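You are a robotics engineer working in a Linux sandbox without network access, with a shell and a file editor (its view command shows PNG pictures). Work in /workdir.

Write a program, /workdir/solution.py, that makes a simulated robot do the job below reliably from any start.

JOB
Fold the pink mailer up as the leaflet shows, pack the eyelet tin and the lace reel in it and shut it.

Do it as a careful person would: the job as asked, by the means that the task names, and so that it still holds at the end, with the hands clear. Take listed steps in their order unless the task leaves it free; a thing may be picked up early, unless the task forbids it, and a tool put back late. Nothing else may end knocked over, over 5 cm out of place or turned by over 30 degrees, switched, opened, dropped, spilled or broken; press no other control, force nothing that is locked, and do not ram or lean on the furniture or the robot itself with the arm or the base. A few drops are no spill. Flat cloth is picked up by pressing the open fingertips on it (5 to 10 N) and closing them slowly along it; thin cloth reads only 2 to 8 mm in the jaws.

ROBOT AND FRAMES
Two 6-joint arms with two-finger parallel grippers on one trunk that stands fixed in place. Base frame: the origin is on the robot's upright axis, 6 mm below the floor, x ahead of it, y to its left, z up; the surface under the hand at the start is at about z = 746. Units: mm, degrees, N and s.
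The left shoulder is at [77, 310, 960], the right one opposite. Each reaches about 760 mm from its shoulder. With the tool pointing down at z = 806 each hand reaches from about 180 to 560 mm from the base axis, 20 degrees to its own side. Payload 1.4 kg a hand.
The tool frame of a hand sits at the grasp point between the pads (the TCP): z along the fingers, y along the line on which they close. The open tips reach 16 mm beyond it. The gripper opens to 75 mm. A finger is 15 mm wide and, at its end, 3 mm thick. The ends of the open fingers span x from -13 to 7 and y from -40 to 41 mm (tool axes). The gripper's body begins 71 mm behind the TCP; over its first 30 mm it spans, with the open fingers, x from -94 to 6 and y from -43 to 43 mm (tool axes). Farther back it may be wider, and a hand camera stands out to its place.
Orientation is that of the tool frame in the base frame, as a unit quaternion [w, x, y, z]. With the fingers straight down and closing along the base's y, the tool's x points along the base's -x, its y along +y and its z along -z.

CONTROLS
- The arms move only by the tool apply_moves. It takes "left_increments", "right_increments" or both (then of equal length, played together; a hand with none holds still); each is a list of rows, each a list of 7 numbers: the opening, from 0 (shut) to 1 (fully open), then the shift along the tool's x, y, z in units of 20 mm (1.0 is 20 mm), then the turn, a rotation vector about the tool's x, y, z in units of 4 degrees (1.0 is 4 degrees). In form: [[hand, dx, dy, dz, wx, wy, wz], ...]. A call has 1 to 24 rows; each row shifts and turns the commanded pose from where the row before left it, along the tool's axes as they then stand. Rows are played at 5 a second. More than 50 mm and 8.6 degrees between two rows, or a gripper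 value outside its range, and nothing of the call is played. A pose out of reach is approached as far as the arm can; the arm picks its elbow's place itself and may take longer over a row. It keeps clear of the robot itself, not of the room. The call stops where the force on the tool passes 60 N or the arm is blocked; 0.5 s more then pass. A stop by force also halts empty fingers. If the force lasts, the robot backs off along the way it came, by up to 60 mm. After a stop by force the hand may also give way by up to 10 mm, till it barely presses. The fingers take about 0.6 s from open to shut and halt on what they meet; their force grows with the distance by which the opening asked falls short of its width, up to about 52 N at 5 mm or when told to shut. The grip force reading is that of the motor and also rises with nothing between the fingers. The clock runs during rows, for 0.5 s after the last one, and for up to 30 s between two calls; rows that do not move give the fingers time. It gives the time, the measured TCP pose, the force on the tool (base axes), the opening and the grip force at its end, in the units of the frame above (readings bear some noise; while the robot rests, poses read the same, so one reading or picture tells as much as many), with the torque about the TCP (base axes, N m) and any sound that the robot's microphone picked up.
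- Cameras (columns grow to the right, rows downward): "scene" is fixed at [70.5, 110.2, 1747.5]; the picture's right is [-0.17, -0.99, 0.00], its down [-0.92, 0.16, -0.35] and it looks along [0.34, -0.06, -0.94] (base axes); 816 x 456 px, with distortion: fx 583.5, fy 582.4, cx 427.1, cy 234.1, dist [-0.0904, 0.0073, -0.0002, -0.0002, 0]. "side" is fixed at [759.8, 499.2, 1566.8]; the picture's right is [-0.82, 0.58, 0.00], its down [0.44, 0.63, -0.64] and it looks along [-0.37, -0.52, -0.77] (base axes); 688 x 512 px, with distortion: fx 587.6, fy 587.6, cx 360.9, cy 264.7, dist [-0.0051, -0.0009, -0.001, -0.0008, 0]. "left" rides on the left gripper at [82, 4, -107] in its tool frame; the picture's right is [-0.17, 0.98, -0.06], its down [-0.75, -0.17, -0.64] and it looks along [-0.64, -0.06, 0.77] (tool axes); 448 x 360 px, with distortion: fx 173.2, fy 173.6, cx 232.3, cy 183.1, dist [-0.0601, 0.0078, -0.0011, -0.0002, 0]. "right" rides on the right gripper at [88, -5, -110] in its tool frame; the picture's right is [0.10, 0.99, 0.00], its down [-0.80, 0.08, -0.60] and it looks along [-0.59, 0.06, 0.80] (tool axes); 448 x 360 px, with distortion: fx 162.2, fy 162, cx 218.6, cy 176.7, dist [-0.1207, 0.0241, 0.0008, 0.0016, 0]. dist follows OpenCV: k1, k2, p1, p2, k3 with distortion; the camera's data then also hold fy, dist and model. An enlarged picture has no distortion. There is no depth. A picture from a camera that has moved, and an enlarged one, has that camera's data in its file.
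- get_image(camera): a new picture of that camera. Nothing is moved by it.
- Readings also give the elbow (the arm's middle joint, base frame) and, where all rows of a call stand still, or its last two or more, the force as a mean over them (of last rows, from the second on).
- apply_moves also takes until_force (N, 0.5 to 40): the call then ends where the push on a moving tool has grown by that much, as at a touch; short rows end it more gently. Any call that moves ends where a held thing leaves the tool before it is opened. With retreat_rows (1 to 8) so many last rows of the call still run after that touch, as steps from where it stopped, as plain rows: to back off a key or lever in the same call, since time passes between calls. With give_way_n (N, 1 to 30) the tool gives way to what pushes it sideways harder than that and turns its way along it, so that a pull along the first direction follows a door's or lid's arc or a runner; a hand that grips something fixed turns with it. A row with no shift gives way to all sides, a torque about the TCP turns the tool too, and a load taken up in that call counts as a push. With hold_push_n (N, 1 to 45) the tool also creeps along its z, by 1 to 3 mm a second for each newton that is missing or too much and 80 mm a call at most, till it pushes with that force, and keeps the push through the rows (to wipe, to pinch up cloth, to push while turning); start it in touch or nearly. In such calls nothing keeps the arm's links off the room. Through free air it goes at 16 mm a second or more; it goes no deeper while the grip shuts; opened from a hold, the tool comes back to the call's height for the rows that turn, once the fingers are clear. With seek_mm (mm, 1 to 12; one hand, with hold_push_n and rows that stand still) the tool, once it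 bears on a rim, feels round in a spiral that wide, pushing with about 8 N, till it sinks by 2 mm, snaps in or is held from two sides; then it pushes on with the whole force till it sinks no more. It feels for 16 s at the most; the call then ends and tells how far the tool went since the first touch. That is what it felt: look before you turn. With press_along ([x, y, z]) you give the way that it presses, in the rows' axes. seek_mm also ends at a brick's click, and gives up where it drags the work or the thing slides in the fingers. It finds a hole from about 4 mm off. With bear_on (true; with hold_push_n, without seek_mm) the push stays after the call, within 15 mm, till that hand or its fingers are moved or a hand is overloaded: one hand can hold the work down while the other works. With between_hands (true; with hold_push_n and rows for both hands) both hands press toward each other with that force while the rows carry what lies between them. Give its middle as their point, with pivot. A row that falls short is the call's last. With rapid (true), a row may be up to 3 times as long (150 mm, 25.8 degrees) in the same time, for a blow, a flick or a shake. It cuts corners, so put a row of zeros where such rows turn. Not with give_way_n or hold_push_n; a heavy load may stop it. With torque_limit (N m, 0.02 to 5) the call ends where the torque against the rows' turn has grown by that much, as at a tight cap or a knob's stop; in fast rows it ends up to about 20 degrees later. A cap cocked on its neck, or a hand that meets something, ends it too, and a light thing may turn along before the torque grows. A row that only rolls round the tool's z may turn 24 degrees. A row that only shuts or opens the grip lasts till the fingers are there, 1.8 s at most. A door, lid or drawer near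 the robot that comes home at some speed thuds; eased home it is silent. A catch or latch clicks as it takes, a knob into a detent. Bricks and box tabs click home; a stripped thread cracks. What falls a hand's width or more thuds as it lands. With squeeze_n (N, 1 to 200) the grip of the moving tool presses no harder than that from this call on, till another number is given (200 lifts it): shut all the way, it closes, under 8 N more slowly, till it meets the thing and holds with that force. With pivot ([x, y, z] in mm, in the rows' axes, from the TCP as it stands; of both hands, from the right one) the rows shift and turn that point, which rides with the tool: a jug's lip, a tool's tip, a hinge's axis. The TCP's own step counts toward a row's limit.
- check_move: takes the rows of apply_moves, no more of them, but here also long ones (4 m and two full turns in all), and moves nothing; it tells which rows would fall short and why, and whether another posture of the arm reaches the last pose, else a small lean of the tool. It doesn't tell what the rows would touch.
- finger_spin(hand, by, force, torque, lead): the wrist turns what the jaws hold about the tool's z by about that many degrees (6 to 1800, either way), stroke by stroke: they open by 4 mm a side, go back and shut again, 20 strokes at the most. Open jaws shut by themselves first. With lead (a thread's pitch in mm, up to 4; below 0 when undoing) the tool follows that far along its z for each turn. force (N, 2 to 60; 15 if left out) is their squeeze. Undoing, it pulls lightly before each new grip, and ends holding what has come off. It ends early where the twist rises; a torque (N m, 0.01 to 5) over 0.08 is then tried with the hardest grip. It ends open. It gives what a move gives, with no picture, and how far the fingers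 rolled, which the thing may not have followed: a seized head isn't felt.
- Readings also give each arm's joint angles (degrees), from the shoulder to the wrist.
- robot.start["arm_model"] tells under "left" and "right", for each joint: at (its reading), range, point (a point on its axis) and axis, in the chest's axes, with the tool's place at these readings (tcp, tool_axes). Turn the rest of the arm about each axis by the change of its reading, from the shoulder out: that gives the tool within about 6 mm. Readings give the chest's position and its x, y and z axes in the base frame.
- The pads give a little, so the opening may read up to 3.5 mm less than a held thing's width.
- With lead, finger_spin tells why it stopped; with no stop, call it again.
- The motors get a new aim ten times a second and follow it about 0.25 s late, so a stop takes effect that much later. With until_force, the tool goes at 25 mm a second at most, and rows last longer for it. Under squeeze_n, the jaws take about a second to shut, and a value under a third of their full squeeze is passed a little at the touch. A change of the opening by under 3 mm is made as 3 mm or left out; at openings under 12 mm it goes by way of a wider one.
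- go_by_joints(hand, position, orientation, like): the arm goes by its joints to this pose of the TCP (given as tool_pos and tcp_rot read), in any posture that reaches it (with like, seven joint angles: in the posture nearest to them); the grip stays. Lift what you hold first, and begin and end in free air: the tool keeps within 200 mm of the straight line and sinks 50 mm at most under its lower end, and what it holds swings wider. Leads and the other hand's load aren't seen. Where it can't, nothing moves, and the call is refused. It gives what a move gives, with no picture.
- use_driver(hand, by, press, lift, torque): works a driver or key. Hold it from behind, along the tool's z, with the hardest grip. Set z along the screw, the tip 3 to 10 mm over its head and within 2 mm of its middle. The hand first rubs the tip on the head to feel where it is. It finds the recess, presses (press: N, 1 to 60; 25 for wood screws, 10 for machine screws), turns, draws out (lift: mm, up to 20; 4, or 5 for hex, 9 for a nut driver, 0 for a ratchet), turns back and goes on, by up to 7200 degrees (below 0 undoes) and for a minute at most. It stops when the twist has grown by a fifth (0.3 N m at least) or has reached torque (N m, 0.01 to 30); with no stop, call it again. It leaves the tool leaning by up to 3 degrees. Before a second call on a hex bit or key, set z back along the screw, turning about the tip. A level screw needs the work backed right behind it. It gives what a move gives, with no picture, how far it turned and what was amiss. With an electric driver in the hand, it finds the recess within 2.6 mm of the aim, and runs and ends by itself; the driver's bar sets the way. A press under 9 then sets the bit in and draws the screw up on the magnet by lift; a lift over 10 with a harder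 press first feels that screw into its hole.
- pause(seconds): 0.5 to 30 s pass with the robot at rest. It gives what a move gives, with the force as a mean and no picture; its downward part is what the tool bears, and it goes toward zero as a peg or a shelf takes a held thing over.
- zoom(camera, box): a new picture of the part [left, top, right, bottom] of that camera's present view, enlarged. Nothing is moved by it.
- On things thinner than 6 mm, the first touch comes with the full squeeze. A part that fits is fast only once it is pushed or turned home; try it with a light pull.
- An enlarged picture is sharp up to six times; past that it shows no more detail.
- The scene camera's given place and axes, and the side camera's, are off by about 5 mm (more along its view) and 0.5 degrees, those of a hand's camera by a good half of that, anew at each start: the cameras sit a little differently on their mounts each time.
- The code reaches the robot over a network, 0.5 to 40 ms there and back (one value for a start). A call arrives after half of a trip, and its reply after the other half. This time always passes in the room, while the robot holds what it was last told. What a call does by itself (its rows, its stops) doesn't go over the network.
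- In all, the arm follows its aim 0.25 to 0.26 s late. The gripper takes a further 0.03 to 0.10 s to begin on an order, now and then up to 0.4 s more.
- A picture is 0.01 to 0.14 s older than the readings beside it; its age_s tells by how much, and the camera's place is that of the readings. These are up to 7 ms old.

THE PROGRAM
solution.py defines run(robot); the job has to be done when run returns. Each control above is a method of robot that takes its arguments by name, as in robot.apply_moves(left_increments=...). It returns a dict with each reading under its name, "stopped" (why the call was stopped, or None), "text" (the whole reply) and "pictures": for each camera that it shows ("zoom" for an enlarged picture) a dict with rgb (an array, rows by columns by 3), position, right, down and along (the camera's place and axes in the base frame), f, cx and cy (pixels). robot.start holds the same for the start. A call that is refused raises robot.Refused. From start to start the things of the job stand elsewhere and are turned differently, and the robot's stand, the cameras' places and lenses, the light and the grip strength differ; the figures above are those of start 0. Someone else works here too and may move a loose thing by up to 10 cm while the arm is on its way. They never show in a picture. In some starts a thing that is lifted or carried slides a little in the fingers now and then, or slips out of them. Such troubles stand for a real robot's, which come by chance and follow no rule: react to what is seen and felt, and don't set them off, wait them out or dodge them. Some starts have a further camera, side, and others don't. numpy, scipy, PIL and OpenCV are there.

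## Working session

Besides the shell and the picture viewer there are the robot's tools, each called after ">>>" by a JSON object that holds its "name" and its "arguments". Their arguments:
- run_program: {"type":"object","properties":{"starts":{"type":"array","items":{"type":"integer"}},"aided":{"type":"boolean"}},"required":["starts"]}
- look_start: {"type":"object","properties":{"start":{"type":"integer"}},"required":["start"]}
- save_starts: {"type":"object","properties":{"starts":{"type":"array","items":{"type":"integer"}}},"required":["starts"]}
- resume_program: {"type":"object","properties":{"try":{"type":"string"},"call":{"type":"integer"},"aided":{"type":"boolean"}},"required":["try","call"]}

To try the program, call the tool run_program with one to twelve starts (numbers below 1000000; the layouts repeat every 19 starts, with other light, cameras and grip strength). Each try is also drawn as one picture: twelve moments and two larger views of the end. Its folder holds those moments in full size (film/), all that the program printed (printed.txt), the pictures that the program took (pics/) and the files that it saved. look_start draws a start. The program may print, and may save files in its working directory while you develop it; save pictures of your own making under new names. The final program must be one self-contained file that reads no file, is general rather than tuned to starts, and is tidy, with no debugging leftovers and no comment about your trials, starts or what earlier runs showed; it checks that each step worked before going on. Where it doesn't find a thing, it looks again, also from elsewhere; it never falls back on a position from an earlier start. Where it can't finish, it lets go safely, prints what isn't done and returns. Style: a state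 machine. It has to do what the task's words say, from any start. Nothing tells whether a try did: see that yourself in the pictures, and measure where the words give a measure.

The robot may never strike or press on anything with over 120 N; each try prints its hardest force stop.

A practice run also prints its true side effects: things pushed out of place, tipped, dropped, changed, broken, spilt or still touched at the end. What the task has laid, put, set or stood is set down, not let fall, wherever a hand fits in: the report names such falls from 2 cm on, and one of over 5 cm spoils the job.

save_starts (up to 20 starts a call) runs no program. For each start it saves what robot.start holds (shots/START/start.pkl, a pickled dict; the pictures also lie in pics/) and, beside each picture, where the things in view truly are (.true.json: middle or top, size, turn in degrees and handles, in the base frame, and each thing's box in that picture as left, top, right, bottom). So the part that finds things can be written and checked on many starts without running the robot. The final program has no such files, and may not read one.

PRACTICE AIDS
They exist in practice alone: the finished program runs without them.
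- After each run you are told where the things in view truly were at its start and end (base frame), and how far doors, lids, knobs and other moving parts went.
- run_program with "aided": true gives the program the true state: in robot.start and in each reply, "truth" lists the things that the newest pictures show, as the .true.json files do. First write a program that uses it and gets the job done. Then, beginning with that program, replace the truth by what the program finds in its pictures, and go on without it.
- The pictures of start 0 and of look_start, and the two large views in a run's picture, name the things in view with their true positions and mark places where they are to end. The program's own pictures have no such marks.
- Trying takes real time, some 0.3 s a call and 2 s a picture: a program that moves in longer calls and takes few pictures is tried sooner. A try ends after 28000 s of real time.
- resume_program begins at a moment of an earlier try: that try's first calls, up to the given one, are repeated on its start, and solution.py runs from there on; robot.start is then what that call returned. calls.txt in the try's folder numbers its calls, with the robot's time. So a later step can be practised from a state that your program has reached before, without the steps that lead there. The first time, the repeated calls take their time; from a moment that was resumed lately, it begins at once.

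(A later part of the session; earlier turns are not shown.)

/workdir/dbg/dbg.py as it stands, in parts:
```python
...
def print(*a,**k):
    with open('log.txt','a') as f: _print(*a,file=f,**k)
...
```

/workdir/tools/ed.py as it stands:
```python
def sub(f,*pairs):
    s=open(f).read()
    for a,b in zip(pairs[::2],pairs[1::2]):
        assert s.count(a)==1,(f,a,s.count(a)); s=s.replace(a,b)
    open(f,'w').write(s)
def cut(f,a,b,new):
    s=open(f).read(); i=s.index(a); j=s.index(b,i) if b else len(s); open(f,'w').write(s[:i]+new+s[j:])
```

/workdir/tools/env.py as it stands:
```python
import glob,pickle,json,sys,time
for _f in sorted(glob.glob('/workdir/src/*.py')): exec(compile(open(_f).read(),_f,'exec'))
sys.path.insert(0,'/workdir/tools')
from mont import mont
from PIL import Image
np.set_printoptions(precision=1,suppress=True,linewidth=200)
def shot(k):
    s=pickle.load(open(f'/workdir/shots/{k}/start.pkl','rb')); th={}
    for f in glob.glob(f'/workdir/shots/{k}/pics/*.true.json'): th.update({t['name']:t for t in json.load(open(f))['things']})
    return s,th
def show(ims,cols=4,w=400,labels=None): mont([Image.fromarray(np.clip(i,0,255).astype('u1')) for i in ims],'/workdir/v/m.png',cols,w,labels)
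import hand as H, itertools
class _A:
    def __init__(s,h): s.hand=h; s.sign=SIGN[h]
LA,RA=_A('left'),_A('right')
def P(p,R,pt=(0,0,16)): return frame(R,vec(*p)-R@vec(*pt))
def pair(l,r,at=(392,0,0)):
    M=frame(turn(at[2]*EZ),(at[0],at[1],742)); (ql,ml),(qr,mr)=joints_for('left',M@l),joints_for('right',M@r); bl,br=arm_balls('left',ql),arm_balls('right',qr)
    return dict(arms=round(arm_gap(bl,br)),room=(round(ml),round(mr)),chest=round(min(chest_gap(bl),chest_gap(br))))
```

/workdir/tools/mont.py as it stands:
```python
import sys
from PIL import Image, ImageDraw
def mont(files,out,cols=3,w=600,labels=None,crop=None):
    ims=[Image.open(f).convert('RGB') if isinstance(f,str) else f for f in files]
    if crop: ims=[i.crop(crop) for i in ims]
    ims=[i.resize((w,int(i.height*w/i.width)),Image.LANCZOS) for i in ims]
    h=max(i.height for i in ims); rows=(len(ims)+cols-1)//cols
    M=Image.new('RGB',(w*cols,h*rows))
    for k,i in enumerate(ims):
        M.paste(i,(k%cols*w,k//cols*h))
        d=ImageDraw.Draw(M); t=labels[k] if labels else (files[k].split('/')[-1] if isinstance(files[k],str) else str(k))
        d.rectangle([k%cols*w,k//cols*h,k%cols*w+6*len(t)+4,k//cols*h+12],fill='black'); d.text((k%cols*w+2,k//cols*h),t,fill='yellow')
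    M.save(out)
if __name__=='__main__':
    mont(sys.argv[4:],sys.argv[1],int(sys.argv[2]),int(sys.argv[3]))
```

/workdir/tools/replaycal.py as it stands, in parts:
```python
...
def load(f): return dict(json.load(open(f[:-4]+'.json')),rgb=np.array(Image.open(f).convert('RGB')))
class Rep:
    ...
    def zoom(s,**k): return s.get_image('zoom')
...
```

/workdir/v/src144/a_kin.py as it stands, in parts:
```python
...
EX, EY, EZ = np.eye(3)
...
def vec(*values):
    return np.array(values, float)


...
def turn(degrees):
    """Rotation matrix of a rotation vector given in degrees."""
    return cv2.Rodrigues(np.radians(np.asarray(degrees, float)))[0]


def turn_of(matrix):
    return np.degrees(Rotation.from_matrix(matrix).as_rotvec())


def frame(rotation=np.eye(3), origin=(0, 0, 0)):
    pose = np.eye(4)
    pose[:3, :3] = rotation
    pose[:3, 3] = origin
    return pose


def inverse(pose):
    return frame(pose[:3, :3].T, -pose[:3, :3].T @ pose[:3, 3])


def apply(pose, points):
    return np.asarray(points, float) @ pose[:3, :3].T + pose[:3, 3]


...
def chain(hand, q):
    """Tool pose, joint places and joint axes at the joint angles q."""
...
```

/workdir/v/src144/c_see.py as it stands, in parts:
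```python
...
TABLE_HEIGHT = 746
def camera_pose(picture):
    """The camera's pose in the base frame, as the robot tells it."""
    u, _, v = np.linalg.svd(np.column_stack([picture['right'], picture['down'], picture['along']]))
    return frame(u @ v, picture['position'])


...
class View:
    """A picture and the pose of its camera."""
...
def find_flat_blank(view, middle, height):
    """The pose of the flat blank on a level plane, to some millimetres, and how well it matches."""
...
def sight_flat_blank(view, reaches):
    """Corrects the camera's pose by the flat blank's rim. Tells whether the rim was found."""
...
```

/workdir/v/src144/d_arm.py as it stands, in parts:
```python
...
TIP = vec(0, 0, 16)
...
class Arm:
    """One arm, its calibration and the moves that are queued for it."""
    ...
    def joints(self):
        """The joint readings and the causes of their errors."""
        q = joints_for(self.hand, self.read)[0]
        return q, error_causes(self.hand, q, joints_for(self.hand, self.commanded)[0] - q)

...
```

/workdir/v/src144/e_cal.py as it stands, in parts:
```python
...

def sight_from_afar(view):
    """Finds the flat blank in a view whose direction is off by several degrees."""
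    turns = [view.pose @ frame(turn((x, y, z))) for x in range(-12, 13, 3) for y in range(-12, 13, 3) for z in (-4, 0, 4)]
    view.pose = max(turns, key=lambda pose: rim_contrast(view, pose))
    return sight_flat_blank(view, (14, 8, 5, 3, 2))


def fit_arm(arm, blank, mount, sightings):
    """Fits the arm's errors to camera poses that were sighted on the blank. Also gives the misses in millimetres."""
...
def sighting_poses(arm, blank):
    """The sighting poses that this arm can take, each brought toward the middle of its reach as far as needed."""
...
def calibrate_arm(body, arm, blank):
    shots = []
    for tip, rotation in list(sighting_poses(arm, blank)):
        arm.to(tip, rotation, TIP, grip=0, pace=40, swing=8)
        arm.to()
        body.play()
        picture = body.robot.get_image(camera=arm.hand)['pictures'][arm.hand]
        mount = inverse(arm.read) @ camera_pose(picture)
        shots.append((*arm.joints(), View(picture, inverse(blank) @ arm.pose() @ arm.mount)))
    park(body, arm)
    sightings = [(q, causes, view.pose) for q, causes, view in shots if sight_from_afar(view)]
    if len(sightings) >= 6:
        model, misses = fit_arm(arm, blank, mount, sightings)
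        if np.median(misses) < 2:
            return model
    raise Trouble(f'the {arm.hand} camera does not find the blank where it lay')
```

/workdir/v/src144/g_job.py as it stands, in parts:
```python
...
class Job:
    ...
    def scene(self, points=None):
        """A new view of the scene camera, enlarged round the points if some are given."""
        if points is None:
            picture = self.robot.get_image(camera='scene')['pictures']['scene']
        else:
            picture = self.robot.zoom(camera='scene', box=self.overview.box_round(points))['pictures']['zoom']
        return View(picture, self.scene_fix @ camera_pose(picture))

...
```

View /workdir/v/m1.png

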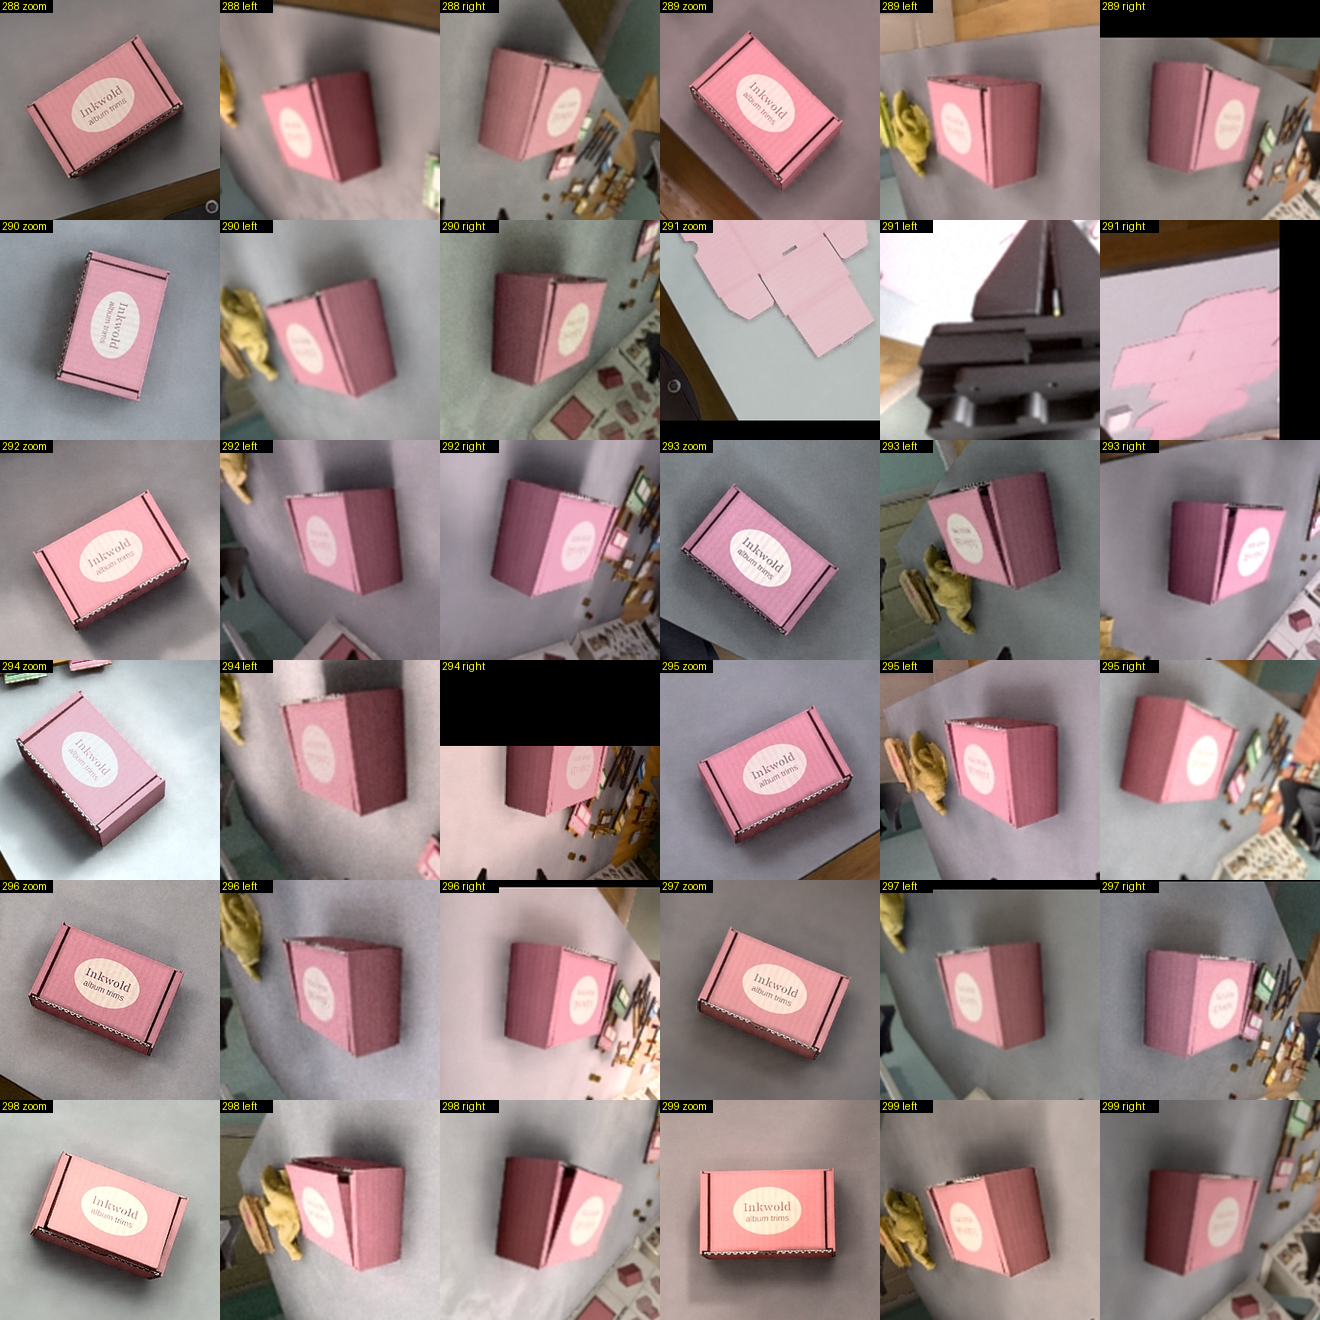

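```bash
cd /workdir && python3 - <<'E'
exec(open('/workdir/tools/env.py').read())
fs=sorted(glob.glob('/workdir/runs/146_start291/pics/*.png'))[:17]; fs=[f for f in fs if '002' not in f]
show([np.array(Image.open(f).convert('RGB')) for f in fs],4,400,[f[-14:-4] for f in fs])
E
sed -n 1,95p src/c_see.py
```

```text
# ---------------------------------------------------------------- pictures

TABLE_HEIGHT = 746


def camera_pose(picture):
    """The camera's pose in the base frame, as the robot tells it."""
    u, _, v = np.linalg.svd(np.column_stack([picture['right'], picture['down'], picture['along']]))
    return frame(u @ v, picture['position'])


def nudge(values):
    return frame(turn(values[:3]), values[3:])


def sample(image, pixels):
    """The image's values at an array of pixels; 0 outside it."""
    grid = np.clip(pixels, -1e4, 1e4).astype('f4').reshape(len(pixels), -1, 2)
    return cv2.remap(image, grid, None, cv2.INTER_LINEAR).reshape(pixels.shape[:-1] + image.shape[2:])


class View:
    """A picture and the pose of its camera."""

    def __init__(self, picture, pose):
        self.pose = pose
        self.rgb = cv2.GaussianBlur(picture['rgb'].astype('f4'), (0, 0), 0.7)
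        self.size = vec(*self.rgb.shape[1::-1])
        self.focal = vec(picture['f'], picture.get('fy', picture['f']))
        self.centre = vec(picture['cx'], picture['cy'])
        self.distortion = picture.get('dist')
        red, green, blue = cv2.split(self.rgb)
        self.pink = red - green + 1.2 * np.minimum(blue - green, 0)

    def pixels(self, points, pose=None):
        """Where points show; those that the lens doesn't take in land far outside the picture."""
        local = apply(inverse(self.pose if pose is None else pose), points)
        flat = local[..., :2] / np.maximum(local[..., 2:], 5)
        if self.distortion is not None:
            k1, k2, p1, p2, k3 = self.distortion
            x, y = flat[..., 0], flat[..., 1]
            r = np.minimum(x * x + y * y, 2.5)
            gain = np.where(r < 2.5, 1 + k1 * r + k2 * r ** 2 + k3 * r ** 3, 3)
            flat = np.stack([x * gain + 2 * p1 * x * y + p2 * (r + 2 * x * x),
                             y * gain + 2 * p2 * x * y + p1 * (r + 2 * y * y)], -1)
        return self.centre + self.focal * flat

    def holds(self, pixels):
        return ((pixels > 1) & (pixels < self.size - 2)).all(-1)

    def box_round(self, points):
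        pixels = self.pixels(points)
        return np.r_[np.maximum(pixels.min(0), 0), np.minimum(pixels.max(0), self.size)].tolist()


class Plan:
    """A grid over a level plane: rows run along x and columns along y."""

    def __init__(self, low, high, step):
        self.low, self.step = vec(*low), step
        self.xy = np.stack(np.meshgrid(*(np.arange(a, b, step) for a, b in zip(low, high)), indexing='ij'), -1)

    def pixels(self, view, height):
        return view.pixels(np.dstack([self.xy, np.full(self.xy.shape[:2], height)]))

    def cells(self, points):
        return ((np.asarray(points)[..., :2] - self.low) / self.step)[..., ::-1]

    def mask(self, outlines):
        mask = np.zeros(self.xy.shape[:2], 'u1')
        for outline in outlines:
            cv2.fillPoly(mask, [np.round(self.cells(outline) * 16).astype('i4')], 1, shift=4)
        return mask


def disc(radius):
    return cv2.getStructuringElement(cv2.MORPH_ELLIPSE, (2 * int(radius) + 1,) * 2)


def find_flat_blank(view, middle, height):
    """The pose of the flat blank on a level plane, to some millimetres, and how well it matches."""
    plan, patch = Plan(middle - 620, middle + 620, 4), Plan((-292, -292), (293, 293), 4)
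    pink = np.clip(sample(view.pink, plan.pixels(view, height)), 0, 50)
    best = (0, None)
    for yaw in range(-180, 180, 3):
        inside = patch.mask([outline @ turn(yaw * EZ).T for *_, outline in PANELS.values()])
        ring = cv2.dilate(inside, disc(6)) - inside
        match = cv2.matchTemplate(pink, (inside / inside.sum() - ring / ring.sum()).astype('f4'), cv2.TM_CCORR)
        _, score, _, (column, row) = cv2.minMaxLoc(match)
        if score > best[0]:
            best = (score, frame(turn(yaw * EZ), (*plan.xy[row, column] + 292, height)))
    return best[::-1]
```

View /workdir/v/m.png

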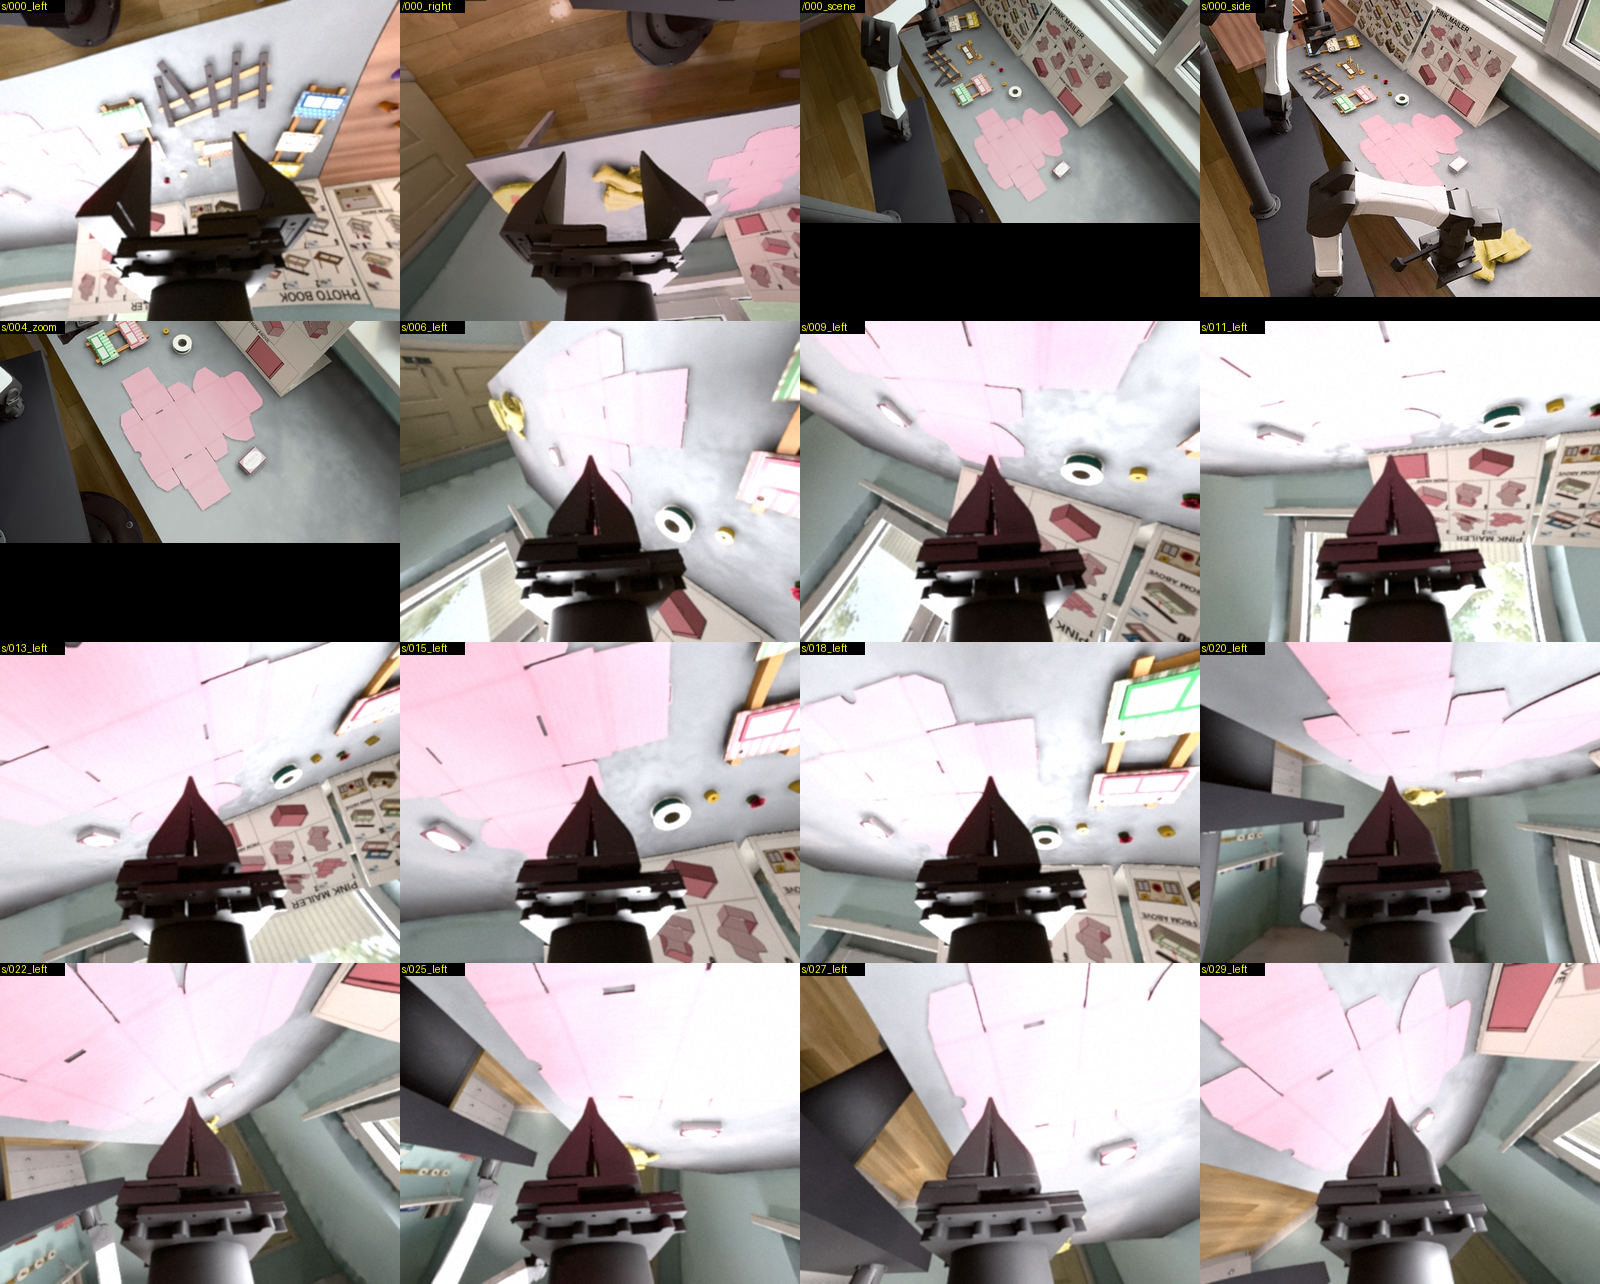

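>>> {"name": "save_starts", "arguments": {"starts": [291]}}

```text
shots/291: start.pkl, pics/000_scene.true.json, pics/000_right.true.json, pics/000_left.true.json, pics/000_side.true.json
```

```bash
cd /workdir && nproc; cat tools/calchk.py | head -40; python3 - <<'E'
import glob,numpy as np
from PIL import Image
# share of clipped pixels in calibration pictures per start/hand
seen={}
for d in sorted(glob.glob('/workdir/runs/1[0-4]*_start*')):
    k=d.split('start')[1]
    for h in ('left','right'):
        fs=sorted(glob.glob(d+'/pics/*_%s.png'%h))[1:12]
        if len(fs)<11 or int(fs[-1].split('/')[-1][:3])>75: continue
        c=[np.mean(np.array(Image.open(f).convert('RGB'))[:200,:,1]>240) for f in fs]
        seen[k,h]=(np.mean(c),d.split('/')[-1])
r=sorted(seen.items(),key=lambda kv:-kv[1][0]); print(len(r))
for (k,h),(c,d) in r[:14]: print(d,h,'%.2f'%c)
E
```

```text
2
"""camera-pose errors of the calibrated arms in flat-blank pictures: calchk mark.pkl pics..."""
exec(open('/workdir/tools/env.py').read())
def pic(f):
    d=json.load(open(f[:-3]+'json')); d['rgb']=np.array(Image.open(f).convert('RGB')); return d
if __name__=='__main__':
  d=pickle.load(open(sys.argv[1],'rb')); M=d['job']['mailer']; k=int(re.search(r'start(\d+)',sys.argv[1])[1])
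  st=pickle.load(open(f'/workdir/shots/{k}/start.pkl','rb'))
  for f in sys.argv[2:]:
    h='left' if 'left' in f else 'right'; a=Arm.__new__(Arm); a.__dict__.update(d['arms'][h]); p=pic(f); m0=inverse(reading(st,h))@camera_pose(st['pictures'][h])
    a.read=a.commanded=camera_pose(p)@inverse(m0); P=inverse(M)@a.pose(); v=View(p,P@a.mount); ok=sight_from_afar(v); T=v.pose@inverse(a.mount); q=a.joints()[0]
    print(f[-14:-4],ok,'err',apply(T,TIP)-apply(P,TIP),'dq',a.joints_at(M@T)[0]-a.joints_at(M@P)[0],'q',q.round())
257
146_start291 left 0.32
105_start22 left 0.20
118_start66 right 0.20
127_start193 left 0.11
144_start271 left 0.11
118_start66 left 0.09
133_start245 right 0.09
133_start251 left 0.08
105_start27 right 0.07
142_start284 right 0.06
133_start242 right 0.06
127_start193 right 0.05
127_start194 right 0.05
133_start246 left 0.04
```

```bash
cd /workdir && cat > tools/calpink.py <<'E'
exec(open('/workdir/tools/env.py').read())
import os
def pic(f): d=json.load(open(f[:-3]+'json')); d['rgb']=np.array(Image.open(f).convert('RGB')); return d
def old(v): r,g,b=cv2.split(v.rgb); return r-g+1.2*np.minimum(b-g,0)
def mk(k,c):
    def f(v):
        r,g,b=cv2.split(v.rgb); return r-g+1.2*np.minimum(b-g,0)+k*np.maximum(np.minimum(np.minimum(r,b),g+c)-(255-c),0)*np.clip((g-190)/40,0,1)
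    return f
def mx(k,c):
    def f(v):
        r,g,b=cv2.split(v.rgb); return np.maximum(old(v),k*(np.minimum(r,b)-c))
    return f
def lg(k):
    def f(v):
        r,g,b=cv2.split(v.rgb); return old(v)+k*np.maximum(np.log(40/(262-r)),0)
    return f
VAR={'old':old,'mx2/235':mx(2,235),'mx3/241':mx(3,241),'lg15':lg(15),'lg25':lg(25)}
for spec in sys.argv[1:]:
    d,h,*rep=spec.split(':'); P_='/workdir/runs/%s/pics/'%d; k=d.split('start')[1]; rep=int(rep[0]) if rep else 0
    p=pic(sorted(glob.glob(P_+'*scene.png'))[1]); ov=View(p,camera_pose(p)); ov.pink=old(ov)
    rough,_=find_flat_blank(ov,vec(400,0),TABLE_HEIGHT)
    p=pic(sorted(glob.glob(P_+'*zoom.png'))[0]); v=View(p,camera_pose(p)); v.pink=old(v); told,v.pose=v.pose,inverse(rough)@v.pose; sight_flat_blank(v,(16,8,5,3,2)); seen=told@inverse(v.pose)
    blank=frame(turn(turn_of(seen[:3,:3])*EZ),seen[:3,3])
    st=pickle.load(open(f'/workdir/shots/{k}/start.pkl','rb')); a=Arm(h,st); shots=[]; poses=list(sighting_poses(a,blank))
    for f in sorted(glob.glob(P_+'*_%s.png'%h))[1+11*rep:12+11*rep]:
        p=pic(f); a.read=a.commanded=camera_pose(p)@inverse(a.mount); shots.append((*a.joints(),p,inverse(blank)@a.pose()@a.mount))
    ref=None
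    for name,fn in VAR.items():
        S=[]; ok=''
        for q,c,p,pose in shots:
            v=View(p,pose); v.pink=fn(v); g=sight_from_afar(v); ok+='x.'[not g]
            if g: S.append((q,c,v.pose))
        if len(S)<2: print(spec,name,ok); continue
        (e,s,m),miss=fit_arm(a,blank,a.mount,S); tips=np.array([apply(s@chain(h,q+(e*c).sum(0))[0],TIP) for q,c,*_ in shots])
        if ref is None: ref=tips
        print(spec,name,ok,miss.round(1),'shift',(tips-ref).mean(0),'max %.1f'%np.linalg.norm(tips-ref,axis=1).max(),flush=True)
E
ls shots | tr '\n' ' '; python3 tools/calpink.py 146_start291:left 146_start291:left:1
```

```text
0 1 10 11 12 13 14 15 16 17 18 2 240 291 3 4 5 6 7 8 9 146_start291:left old .x.xx.xx..x [ 5.9  5.   1.8  1.7 27.7  3.5] shift [0. 0. 0.] max 0.0
146_start291:left mx2/235 xxxxxxxxx.x [ 0.6  2.8 16.3  1.4  1.2  2.4  2.5  4.3 30.7  0.5] shift [-1.6 -3.1 -4.5] max 9.4
146_start291:left mx3/241 x.xxxxxx..x [ 0.8 19.1  1.1  1.4  1.9  2.1  3.3  0.7] shift [-2.1 -0.6 -3.9] max 9.9
146_start291:left lg15 xxxxxxxxxxx [ 1.6  4.5 21.9  3.   1.6  1.   1.9  1.1 74.7  3.6  1.2] shift [-0.8 -4.9 -9.7] max 16.1
146_start291:left lg25 xxxxxxxx.xx [ 1.6  0.7 10.   1.4  0.8  1.2  1.   2.2  2.   1.3] shift [-1.5 -0.5 -2.7] max 9.6
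146_start291:left:1 old .x...xx...x [15.2  4.4  2.   6.7] shift [0. 0. 0.] max 0.0
146_start291:left:1 mx2/235 x.xx.x.x.xx [1.  2.2 1.3 3.3 5.9 5.8 1.7] shift [-26.6  16.4  43.9] max 76.4
146_start291:left:1 mx3/241 x.xx.x.xxxx [ 3.6  2.9  2.4  1.1  5.8 61.4  1.7  0.3] shift [-24.7  14.8  39.9] max 74.4
146_start291:left:1 lg15 xxxx.x.xx.x [ 1.3  1.5  6.9  3.   0.5  2.2 35.9  1.4] shift [-27.7  13.5  43.6] max 77.8
146_start291:left:1 lg25 xxxx.x.x.xx [ 0.6  0.5  7.6  1.9  0.6  2.9 36.   1.9] shift [-28.3  15.   43.6] max 77.8
```

>>> {"name": "save_starts", "arguments": {"starts": [22,66,193,271,245,251,290,293,298]}}

```text
shots/22: start.pkl, pics/000_scene.true.json, pics/000_right.true.json, pics/000_left.true.json, pics/000_side.true.json
shots/66: start.pkl, pics/000_scene.true.json, pics/000_right.true.json, pics/000_left.true.json, pics/000_side.true.json
shots/193: start.pkl, pics/000_scene.true.json, pics/000_right.true.json, pics/000_left.true.json, pics/000_side.true.json
shots/271: start.pkl, pics/000_scene.true.json, pics/000_right.true.json, pics/000_left.true.json, pics/000_side.true.json
shots/245: start.pkl, pics/000_scene.true.json, pics/000_right.true.json, pics/000_left.true.json, pics/000_side.true.json
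shots/251: start.pkl, pics/000_scene.true.json, pics/000_right.true.json, pics/000_left.true.json, pics/000_side.true.json
shots/290: start.pkl, pics/000_scene.true.json, pics/000_right.true.json, pics/000_left.true.json, pics/000_side.true.json
shots/293: start.pkl, pics/000_scene.true.json, pics/000_right.true.json, pics/000_left.true.json, pics/000_side.true.json
shots/298: start.pkl, pics/000_scene.true.json, pics/000_right.true.json, pics/000_left.true.json, pics/000_side.true.json
```

```bash
cd /workdir && python3 - <<'E'
exec(open('tools/ed.py').read())
sub('tools/calpink.py',"VAR={'old':old,'mx2/235':mx(2,235),'mx3/241':mx(3,241),'lg15':lg(15),'lg25':lg(25)}","""def lgg(k,c):
    def f(v):
        r,g,b=cv2.split(v.rgb); return old(v)+k*np.maximum(np.log(c/(262-g)),0)
    return f
def lin(k,c):
    def f(v):
        r,g,b=cv2.split(v.rgb); return r-np.minimum(g,c)+1.2*np.minimum(b-g,0)
    return f
VAR={'old':old,'lg25':lg(25),'g25/50':lgg(25,50),'lin200':lin(1,200),'lin215':lin(1,215)}""",
"(e,s,m),miss=fit_arm(a,blank,a.mount,S);","_,miss=fit_arm(a,blank,a.mount,S); S=[x for x,m in zip(S,miss) if m<5] or S; (e,s,m),miss=fit_arm(a,blank,a.mount,S);")
E
(python3 tools/calpink.py 146_start291:left 146_start291:left:1 146_start291:left:2 105_start22:left > /tmp/a.txt &  python3 tools/calpink.py 118_start66:right 144_start271:left 146_start290:left 146_start298:right > /tmp/b.txt; wait); cat /tmp/a.txt /tmp/b.txt | cut -c10-
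```

```text
291:left old .x.xx.xx..x [3.3 2.2 1.  1.1] shift [0. 0. 0.] max 0.0
291:left lg25 xxxxxxxx.xx [1.  1.  1.5 1.4 1.6 0.6 1.6 1.9 0.9] shift [-1.7 -0.8 -3.6] max 10.0
291:left g25/50 xxxxxxxxxxx [2.  0.8 0.8 5.6 0.6 3.9 1. ] shift [-0.9 -2.4 -1.8] max 7.2
291:left lin200 xx.xxxxxxxx [2.  1.3 0.3 1.5 6.4 1.2 1.5 0.5] shift [-1.1 -1.7 -4.3] max 9.1
291:left lin215 xxxxxxxxxxx [1.5 1.4 2.2 1.7 4.4 1. ] shift [-1.2 -2.1 -4.8] max 8.2
291:left:1 old .x...xx...x [0.4 0.4] shift [0. 0. 0.] max 0.0
291:left:1 lg25 xxxx.x.x.xx [0.6 0.9 0.8 0.7 1.6 1. ] shift [-39.5   1.7  37.3] max 59.2
291:left:1 g25/50 xxx..x.x.xx [2.2 0.3 1.8 3.5 4.3 0.6] shift [-38.2  -0.   35.4] max 55.9
291:left:1 lin200 xxxx.x..x.x [0.6 1.1 3.8] shift [-39.3  -1.8  26.7] max 52.8
291:left:1 lin215 xxx..x.x.xx [1.7 0.7 3.4 4.1 4.5 0.4] shift [-37.3   0.8  34.1] max 54.9
291:left:2 old ..x..x.x..x [0.3 0.3] shift [0. 0. 0.] max 0.0
291:left:2 lg25 xxx.xxxxxxx [2.1 1.7 1.8 0.2 0.5 1.3 2.  1. ] shift [ -0.5  -1.3 -13.2] max 20.7
291:left:2 g25/50 xxxx.x.x.xx [0.7 1.6 1.  3.4 2.4 1.7] shift [  1.3  -3.  -17.2] max 22.5
291:left:2 lin200 xxx..x.xxxx [1.3 2.3 1.  0.9 0.7] shift [  0.6  -2.4 -16.2] max 20.8
291:left:2 lin215 xxx..x.x.xx [0.1 0.2 0.1] shift [  1.1  -2.7 -13.9] max 20.0
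22:left old xxxxxxxxxxx [0.9 3.6 1.1 2.  1.  0.7 1.9 1.  0.9 1.  1.9] shift [0. 0. 0.] max 0.0
22:left lg25 xx.xxx.xxx. [0.8 1.1 1.8 2.5 0.4 1.3 1. ] shift [ 0.1 -0.6 -4.6] max 6.7
22:left g25/50 ....x..xxxx [0.4 0.4 1.2 0.4] shift [-1.1  0.5  1.8] max 4.6
22:left lin200 ....x..xxx. [0.5 0.5 2.7 1.1] shift [ 1.3 -2.3 -1.8] max 5.4
22:left lin215 ....xxxxxx. [0.3 2.7 0.7 1.5 0.5] shift [-1.7  1.   3.8] max 7.0
66:right old xxxxxxxxxxx [0.6 1.1 1.7 0.6 0.8 1.4 0.6 0.7 1.3 0.9 1.5] shift [0. 0. 0.] max 0.0
66:right lg25 .x..x.xx.x. [1.1 1.5 1.2 1.1 1.1] shift [-0.9 -1.2  0.3] max 3.1
66:right g25/50 ........x.x [2.3 2.3] shift [ -0.5 -16.2  12.4] max 34.7
66:right lin200 ........x..
66:right lin215 ....x......
271:left old xxxxxxxxxxx [0.9 1.7 0.6 0.7 0.7 0.8 0.8 0.7 0.8 0.7 1.4] shift [0. 0. 0.] max 0.0
271:left lg25 xxxxxxxxxxx [1.3 0.7 0.2 1.  1.4 2.2 1.3 0.9 2.2 0.8 0.4] shift [ 0.4  0.5 -1. ] max 1.7
271:left g25/50 xx.xxxxxxxx [0.9 1.9 1.5 1.  1.2 0.3 1.  3.1 1.1 1.4] shift [ 0.2 -0.8 -1.3] max 2.1
271:left lin200 xxxxxxxxxxx [0.7 1.1 0.2 1.1 0.9 1.2 0.7 0.9 2.3 0.6 0.8] shift [ 0.5  0.1 -1.8] max 2.2
271:left lin215 xxxxxxxxxxx [1.1 1.1 0.9 1.5 1.1 1.  0.5 0.6 2.3 1.3 1.8] shift [ 0.6 -0.5 -1. ] max 1.7
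290:left old xxxxxxxxxxx [0.6 0.5 0.4 0.6 0.6 0.7 0.4 0.6 0.5 0.5 0.8] shift [0. 0. 0.] max 0.0
290:left lg25 xxxxxxxxxxx [0.9 1.1 0.9 1.5 0.5 0.8 1.  0.9 2.6 1.1 1.3] shift [0.4 0.4 0.5] max 1.4
290:left g25/50 xxxxxxxxxxx [0.6 0.5 0.4 0.5 0.6 0.7 0.4 0.6 0.6 0.5 0.8] shift [ 0. -0. -0.] max 0.0
290:left lin200 xxxxxxxxxxx [0.7 0.5 0.4 0.5 0.6 0.7 0.4 0.6 0.5 0.5 0.8] shift [ 0.  0. -0.] max 0.1
290:left lin215 xxxxxxxxxxx [0.6 0.5 0.4 0.5 0.6 0.7 0.4 0.6 0.6 0.5 0.8] shift [0. 0. 0.] max 0.1
298:right old xxxxxxxxxxx [0.7 0.8 0.5 1.9 0.8 1.  0.9 0.7 0.7 0.7 1.4] shift [0. 0. 0.] max 0.0
298:right lg25 xxxxxxxxxxx [0.9 3.2 3.2 0.6 1.1 1.7 1.1 1.2 1.9 1.2 1.8] shift [ 0.4 -0.7  0.6] max 1.9
298:right g25/50 xxxxxxxxxxx [0.7 0.8 0.5 2.  0.8 1.  0.9 0.7 0.7 0.7 1.4] shift [ 0. -0. -0.] max 0.1
298:right lin200 xxxxxxxxxxx [0.8 0.8 0.7 2.2 0.9 1.  0.9 0.6 0.8 0.7 1.4] shift [ 0.  -0.1 -0.1] max 0.2
298:right lin215 xxxxxxxxxxx [0.7 0.7 0.7 2.  0.8 1.  0.9 0.7 0.7 0.7 1.4] shift [-0. -0.  0.] max 0.1
```

```bash
cd /workdir && python3 - <<'E'
exec(open('tools/ed.py').read())
sub('src/e_cal.py','''def sight_from_afar(view):
    """Finds the flat blank in a view whose direction is off by several degrees."""
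''','''def sight_from_afar(view, glare):
    """Finds the flat blank in a view whose direction is off by several degrees. In glare, white counts as card too."""
    view.pink += glare * 25 * np.maximum(np.log(40 / (262 - view.rgb[..., 0])), 0)
''',
"shots.append((*arm.joints(), View(picture, inverse(blank) @ arm.pose() @ arm.mount)))","shots.append((*arm.joints(), picture, inverse(blank) @ arm.pose() @ arm.mount))",
'''    sightings = [(q, causes, view.pose) for q, causes, view in shots if sight_from_afar(view)]
    if len(sightings) >= 6:
        model, misses = fit_arm(arm, blank, mount, sightings)
        if np.median(misses) < 2:
            return model
''','''    for glare in (False, True):
        sightings = [(q, causes, view.pose) for q, causes, *shot in shots if sight_from_afar(view := View(*shot), glare)]
        while len(sightings) >= 6:
            model, misses = fit_arm(arm, blank, mount, sightings)
            if np.median(misses) < 2 and misses.max() < 6:
                return model
            del sightings[misses.argmax()]
''')
E
cat tools/flap.py lt.sh; grep -n "^def lead" -A42 src/h_fold.py; n=$(grep -n "shut the lid" runs/145_start260/log.txt | head -1 | cut -d: -f1); tail -n +$n runs/145_start260/log.txt | cut -c1-190 | head -50
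```

```text
import sys,re,glob
for d in sum((sorted(glob.glob('/workdir/runs/'+a)) for a in sys.argv[1:]),[]):
    t=open(d+'/log.txt').read(); i=t.rfind(' shut the lid t='); out=[]
    for l in t[i:].split('\n'):
        if '==' in l:
            a=dict(re.findall(r'(\w+)=(-?\d+)',l.split('==')[1]))
            if 'flap' in a or 'lid' in a: out.append('%s/%s'%(a.get('lid','?'),a.get('flap','?')))
    e=dict(re.findall(r'(\w+)=(-?\d+)',open(d+'/printed.txt').read().split('left:')[-1]))
    if out: print(d.split('/')[-1].replace('_start',':'),'end',e.get('lid'),'w',e.get('lw'),e.get('rw'),'|',' '.join(out))
cd /workdir; sh t.sh $1 $2 9999 | sed -E 's/[lr]w=(9[3-9]) ?//g; s/[lr][ti]=[0-9]+ ?//g; s/l -11,7[0-9],61 off ([-0-9,]+) F [-0-9.,]+ w5[0-9] \| r/[\1] r/' | grep -v thing | cut -c1-170 | head -${3:-40}
288:def lead(job, arm, moves, axes, force):
289-    """Pushes held card along a path. The aim stays just ahead of the finger, and the force follows its lag."""
290-    holder, last, aim, reached = job.other(arm), len(moves) - 1, 0, 0
291-    places, landed_off = np.array([move['place'] for move in moves]), holder.lag() * (holder.grip > 0)
292-    for _ in range(last):
293-        for aim in range(aim + 1, min(reached + 3, last) + 1) or [aim]:
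294-            arm.to(**moves[aim], force=axes[aim] @ force)
295-        brace(holder, arm)
296-        job.body.play()
297-        lag = arm.lag() - (holder.lag() - landed_off) * (1, 1, 0)
298-        reached = np.linalg.norm(places - (places[aim] - lag), axis=1).argmin()
299-        force = force + 0.07 * lag @ axes[aim]
300-        if aim == last and reached >= last - 1 or np.linalg.norm(force) > 11:
301-            break
302-    if reached < 0.72 * last:
303-        raise Trouble(f'the card does not give way to the {arm.hand} finger')
304-
305-
306-def sweep_flat(job, arm, crease, way, side, radius, rotation, gap=0):
307-    """Sweeps a flap of an upright panel round with one finger, and pinches it flat on the panel till it has set."""
308-    body, holder, grip = job.body, job.other(arm), min(74, radius + 24)
309-    finger = (0, np.sign(rotation[:, 1] @ side) * (grip / 2 + 1.5), 16)
310-
311-    def ahead(angle):
312-        return cos(angle) * side - sin(angle) * way
313-
314-    def behind(angle):
315-        clear = 1.5 + 3 * abs(cos(angle)) + 9 * abs(sin(angle))
316-        return crease + radius * ahead(angle - 90) - clear * ahead(angle)
317-
318-    arm.to(behind(-22) + 75 * EZ, rotation, finger, grip, pace=40)
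319-    arm.to(behind(-22), pace=15)
320-    body.play(squeeze_n=200)
321-    arm.to(behind(0), pace=6)
322-    angles = range(0, 161, 8)
323-    lead(job, arm, [dict(place=behind(angle)) for angle in angles],
324-         [np.column_stack([ahead(angle - 100), ahead(angle - 10)]) for angle in angles], vec(0, 2))
325-    flat = crease - (radius + 4) * way
326-    for width in range(int(grip) - 10, 14, -10):
327-        arm.to(flat + (min((behind(160) - crease) @ side, width - 3) - width / 2) * side, point=TIP, grip=width,
328-               force=-side)
329-    arm.to(flat + max(gap / 2 - 2, 1.5) * side, grip=gap, rows=6)
330-    brace(holder, arm)
MARK 502 shut the lid t=1007
press_on l -12,80,83 off 1,3,2 F 0.0,0.0,0.0 w54 |     ==  504 [-1. -1.  0.] -0  front=90 back=89 flap=50 lfe=90 lbe=90 lw=95 lo=90 lt=87 li=93 rw=98
press_on l -13,72,73 off 2,3,2 F 0.0,0.0,0.0 w54 |     ==  506 [-1. -1.  0.] -0  front=90 back=89 flap=50 lfe=90 lbe=90 lw=95 lo=90 lt=87 li=93 rw=98
press_on l -14,72,66 off 2,4,1 F 0.0,0.0,0.0 w54 |     ==  508 [-1. -1.  0.] -0  front=90 back=89 flap=50 lfe=90 lbe=90 lw=95 lo=90 lt=87 li=93 rw=98
check l -14,71,60 off 2,3,3 F 0.0,0.0,-1.0 w54 |     ==  510 [-1. -1.  0.] -0  front=90 back=89 flap=50 lfe=90 lbe=90 lw=95 lo=90 lt=87 li=93 rw=98
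check l -13,73,61 off -7,3,-3 F -0.0,-1.0,-17.0 w54 |     ==  512 [-1. -1.  0.] -0  front=90 back=89 flap=50 lfe=90 lbe=90 lw=95 lo=90 lt=87 li=93 rw=98
tuck_fla r 31,12,195 off 1,-2,-0 F 0.0,0.0,0.0 w40 |     ==  514 [-1. -1.  0.] -0  front=90 back=89 flap=50 lfe=90 lbe=90 lw=95 lo=90 lt=87 li=93 rw=98 rt=87
lead l -13,73,61 off -8,4,-3 F -0.2,-0.0,-17.0 w54 | r -5,12,164 off 7,-5,-5 F 0.5,0.0,-3.3 w39 |     ==  516 [-1. -1.  0.] -0  front=90 back=91 lid=9 flap=69 lfe=90 lbe=90 lw=95 lo=90 lt=87
lead l -13,73,61 off -9,4,-3 F -0.3,-0.0,-17.0 w54 | r -28,12,143 off 8,-5,-1 F 0.6,0.0,-2.9 w49 |     ==  518 [-1. -1.  0.] -0  front=90 back=91 lid=21 flap=79 lfe=90 lbe=90 lw=95 lo=90 lt=
lead l -13,73,61 off -7,4,-3 F -0.2,-0.0,-17.0 w54 | r -38,12,126 off 2,-4,-0 F 0.3,0.0,-2.8 w56 |     ==  520 [-1. -1.  0.] -0  front=90 back=91 lid=29 flap=85 lfe=90 lbe=90 lw=95 lo=90 lt=
lead l -13,73,61 off -7,4,-3 F -0.1,-0.0,-17.0 w54 | r -35,12,119 off -3,-3,1 F 0.1,0.0,-2.8 w60 |     ==  522 [-1. -1.  0.] -0  front=90 back=91 lid=29 flap=91 lfe=90 lbe=90 lw=95 lo=90 lt=
lead l -13,73,61 off -7,4,-3 F -0.1,-0.0,-17.0 w54 | r -32,12,115 off -4,-3,0 F 0.3,0.0,-2.8 w60 |     ==  524 [-1. -1.  0.] -0  front=90 back=91 lid=30 flap=96 lfe=90 lbe=90 lw=95 lo=90 lt=
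lead l -13,73,61 off -8,4,-3 F -0.2,-0.0,-17.0 w54 | r -28,12,111 off -3,-2,2 F 0.5,0.0,-2.9 w55 |     ==  526 [-1. -1.  0.] -0  front=90 back=91 lid=30 flap=104 lfe=90 lbe=90 lw=95 lo=90 lt
lead l -13,73,61 off -8,4,-3 F -0.3,-0.0,-17.0 w54 | r -23,12,108 off -2,-2,2 F 0.6,0.0,-3.0 w51 |     ==  528 [-1. -1.  0.] -0  front=90 back=91 lid=30 flap=111 lfe=90 lbe=90 lw=95 lo=90 lt
lead l -13,73,61 off -8,4,-3 F -0.3,-0.0,-17.0 w54 | r -21,12,107 off -1,-2,2 F 0.7,0.0,-3.1 w48 |     ==  530 [-1. -1.  0.] -0  front=90 back=91 lid=30 flap=116 lfe=90 lbe=90 lw=95 lo=90 lt
  TEXT 531 ['stopped in row 3 (right hand): the held thing left the tool; the commanded pose is now the measured one']
lead l -13,73,61 off -15,4,-4 F -0.7,-0.0,-17.0 w54 | r 18,12,95 off -2,-1,3 F 1.4,0.0,-3.0 w46 |     ==  533 [-2. -1.  0.] -0  front=90 back=91 lid=39 flap=116 lfe=90 lbe=90 lw=95 lo=90 lt=
lead l -13,73,61 off -14,5,-4 F -0.5,-0.0,-17.0 w54 | r 18,12,95 off -2,-1,3 F 1.0,0.0,-3.3 w46 |     ==  535 [-2. -1.  0.] -0  front=90 back=91 lid=39 flap=116 lfe=90 lbe=90 lw=95 lo=90 lt=
lead l -13,73,61 off -14,4,-4 F -0.5,-0.0,-17.0 w54 | r 17,12,93 off -2,-1,3 F 0.9,0.0,-3.4 w46 |     ==  537 [-2. -1.  0.] -0  front=90 back=91 lid=43 flap=116 lfe=90 lbe=90 lw=95 lo=90 lt=
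lead l -13,73,61 off -14,4,-3 F -0.4,-0.0,-17.0 w54 | r 15,12,91 off -2,-2,3 F 0.9,0.0,-3.6 w46 |     ==  539 [-2. -1.  0.] -0  front=90 back=91 lid=46 flap=116 lfe=90 lbe=90 lw=95 lo=90 lt=
lead l -13,73,61 off -14,4,-3 F -0.4,-0.0,-17.0 w54 | r 14,12,90 off -3,-1,2 F 0.8,0.0,-3.7 w46 |     ==  541 [-2. -1.  0.] -0  front=90 back=91 lid=49 flap=116 lfe=90 lbe=90 lw=95 lo=90 lt=
lead l -13,73,61 off -14,4,-4 F -0.4,-0.0,-17.0 w54 | r 12,12,88 off -2,-2,3 F 0.7,0.0,-3.9 w46 |     ==  543 [-2. -1.  0.] -0  front=90 back=91 lid=52 flap=116 lfe=90 lbe=90 lw=95 lo=90 lt=
lead l -13,73,61 off -14,4,-4 F -0.3,-0.0,-17.0 w54 | r 11,12,86 off -3,-2,1 F 0.7,0.0,-4.0 w46 |     ==  545 [-2. -1.  0.] -0  front=90 back=91 lid=57 flap=116 lfe=90 lbe=90 lw=95 lo=90 lt=
  TEXT 546 ['stopped in row 2 (right hand): the held thing left the tool; the commanded pose is now the measured one']
lead l -13,73,61 off -10,4,-4 F -0.4,-0.0,-17.0 w54 | r 8,12,82 off -3,-1,-2 F 0.8,0.0,-4.0 w46 |     ==  548 [ 4. -1.  0.] -1  front=90 back=91 lid=69 flap=106 lfe=90 lbe=90 lw=95 lo=90 lt=
lead l -13,73,61 off -10,3,-5 F -0.6,-0.0,-17.0 w54 | r 7,12,79 off -4,-0,-3 F 1.1,0.0,-3.8 w46 |     ==  550 [ 4. -1.  0.] -1  front=90 back=91 lid=72 flap=106 lfe=90 lbe=90 lw=95 lo=90 lt=
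press l -13,73,61 off -6,3,-3 F 0.0,0.0,-12.0 w54 | r 6,12,77 off -2,-10,-11 F 0.0,0.0,-5.8 w66 |     ==  552 [ 3. -1.  0.] -1  front=89 lid=84 flap=96 lfe=90 lbe=90 lw=95 lo=90 lt=87 li=93 
shut_lid l -13,103,86 off -4,3,-8 F 0.0,0.0,0.0 w54 |     ==  554 [ 2. -2.  0.] -1  front=89 lid=85 flap=94 lfe=90 lbe=90 lw=95 lo=90 lt=87 li=93 rfe=89 rw=98 rt=87
press r 3,12,63 off -6,-13,-4 F 0.0,0.0,-10.5 w74 |     ==  556 [-7. -1.  0.] 2  front=89 lid=92 flap=88 lfe=90 lbe=90 lw=95 lo=90 lt=87 li=93 rfe=89 rw=98 rt=87
  see 563 (372,-18,-1) lid=89 flap=87 TRUE lfe=90 lbe=90 rbe=89 rw=98
MARK 563 press the lid home t=1064
  see 571 (372,-18,-1) lid=89 TRUE lfe=90 lbe=90 rbe=89 rw=98
The mailer is folded, packed and shut.
MARK 571 end t=1083
```

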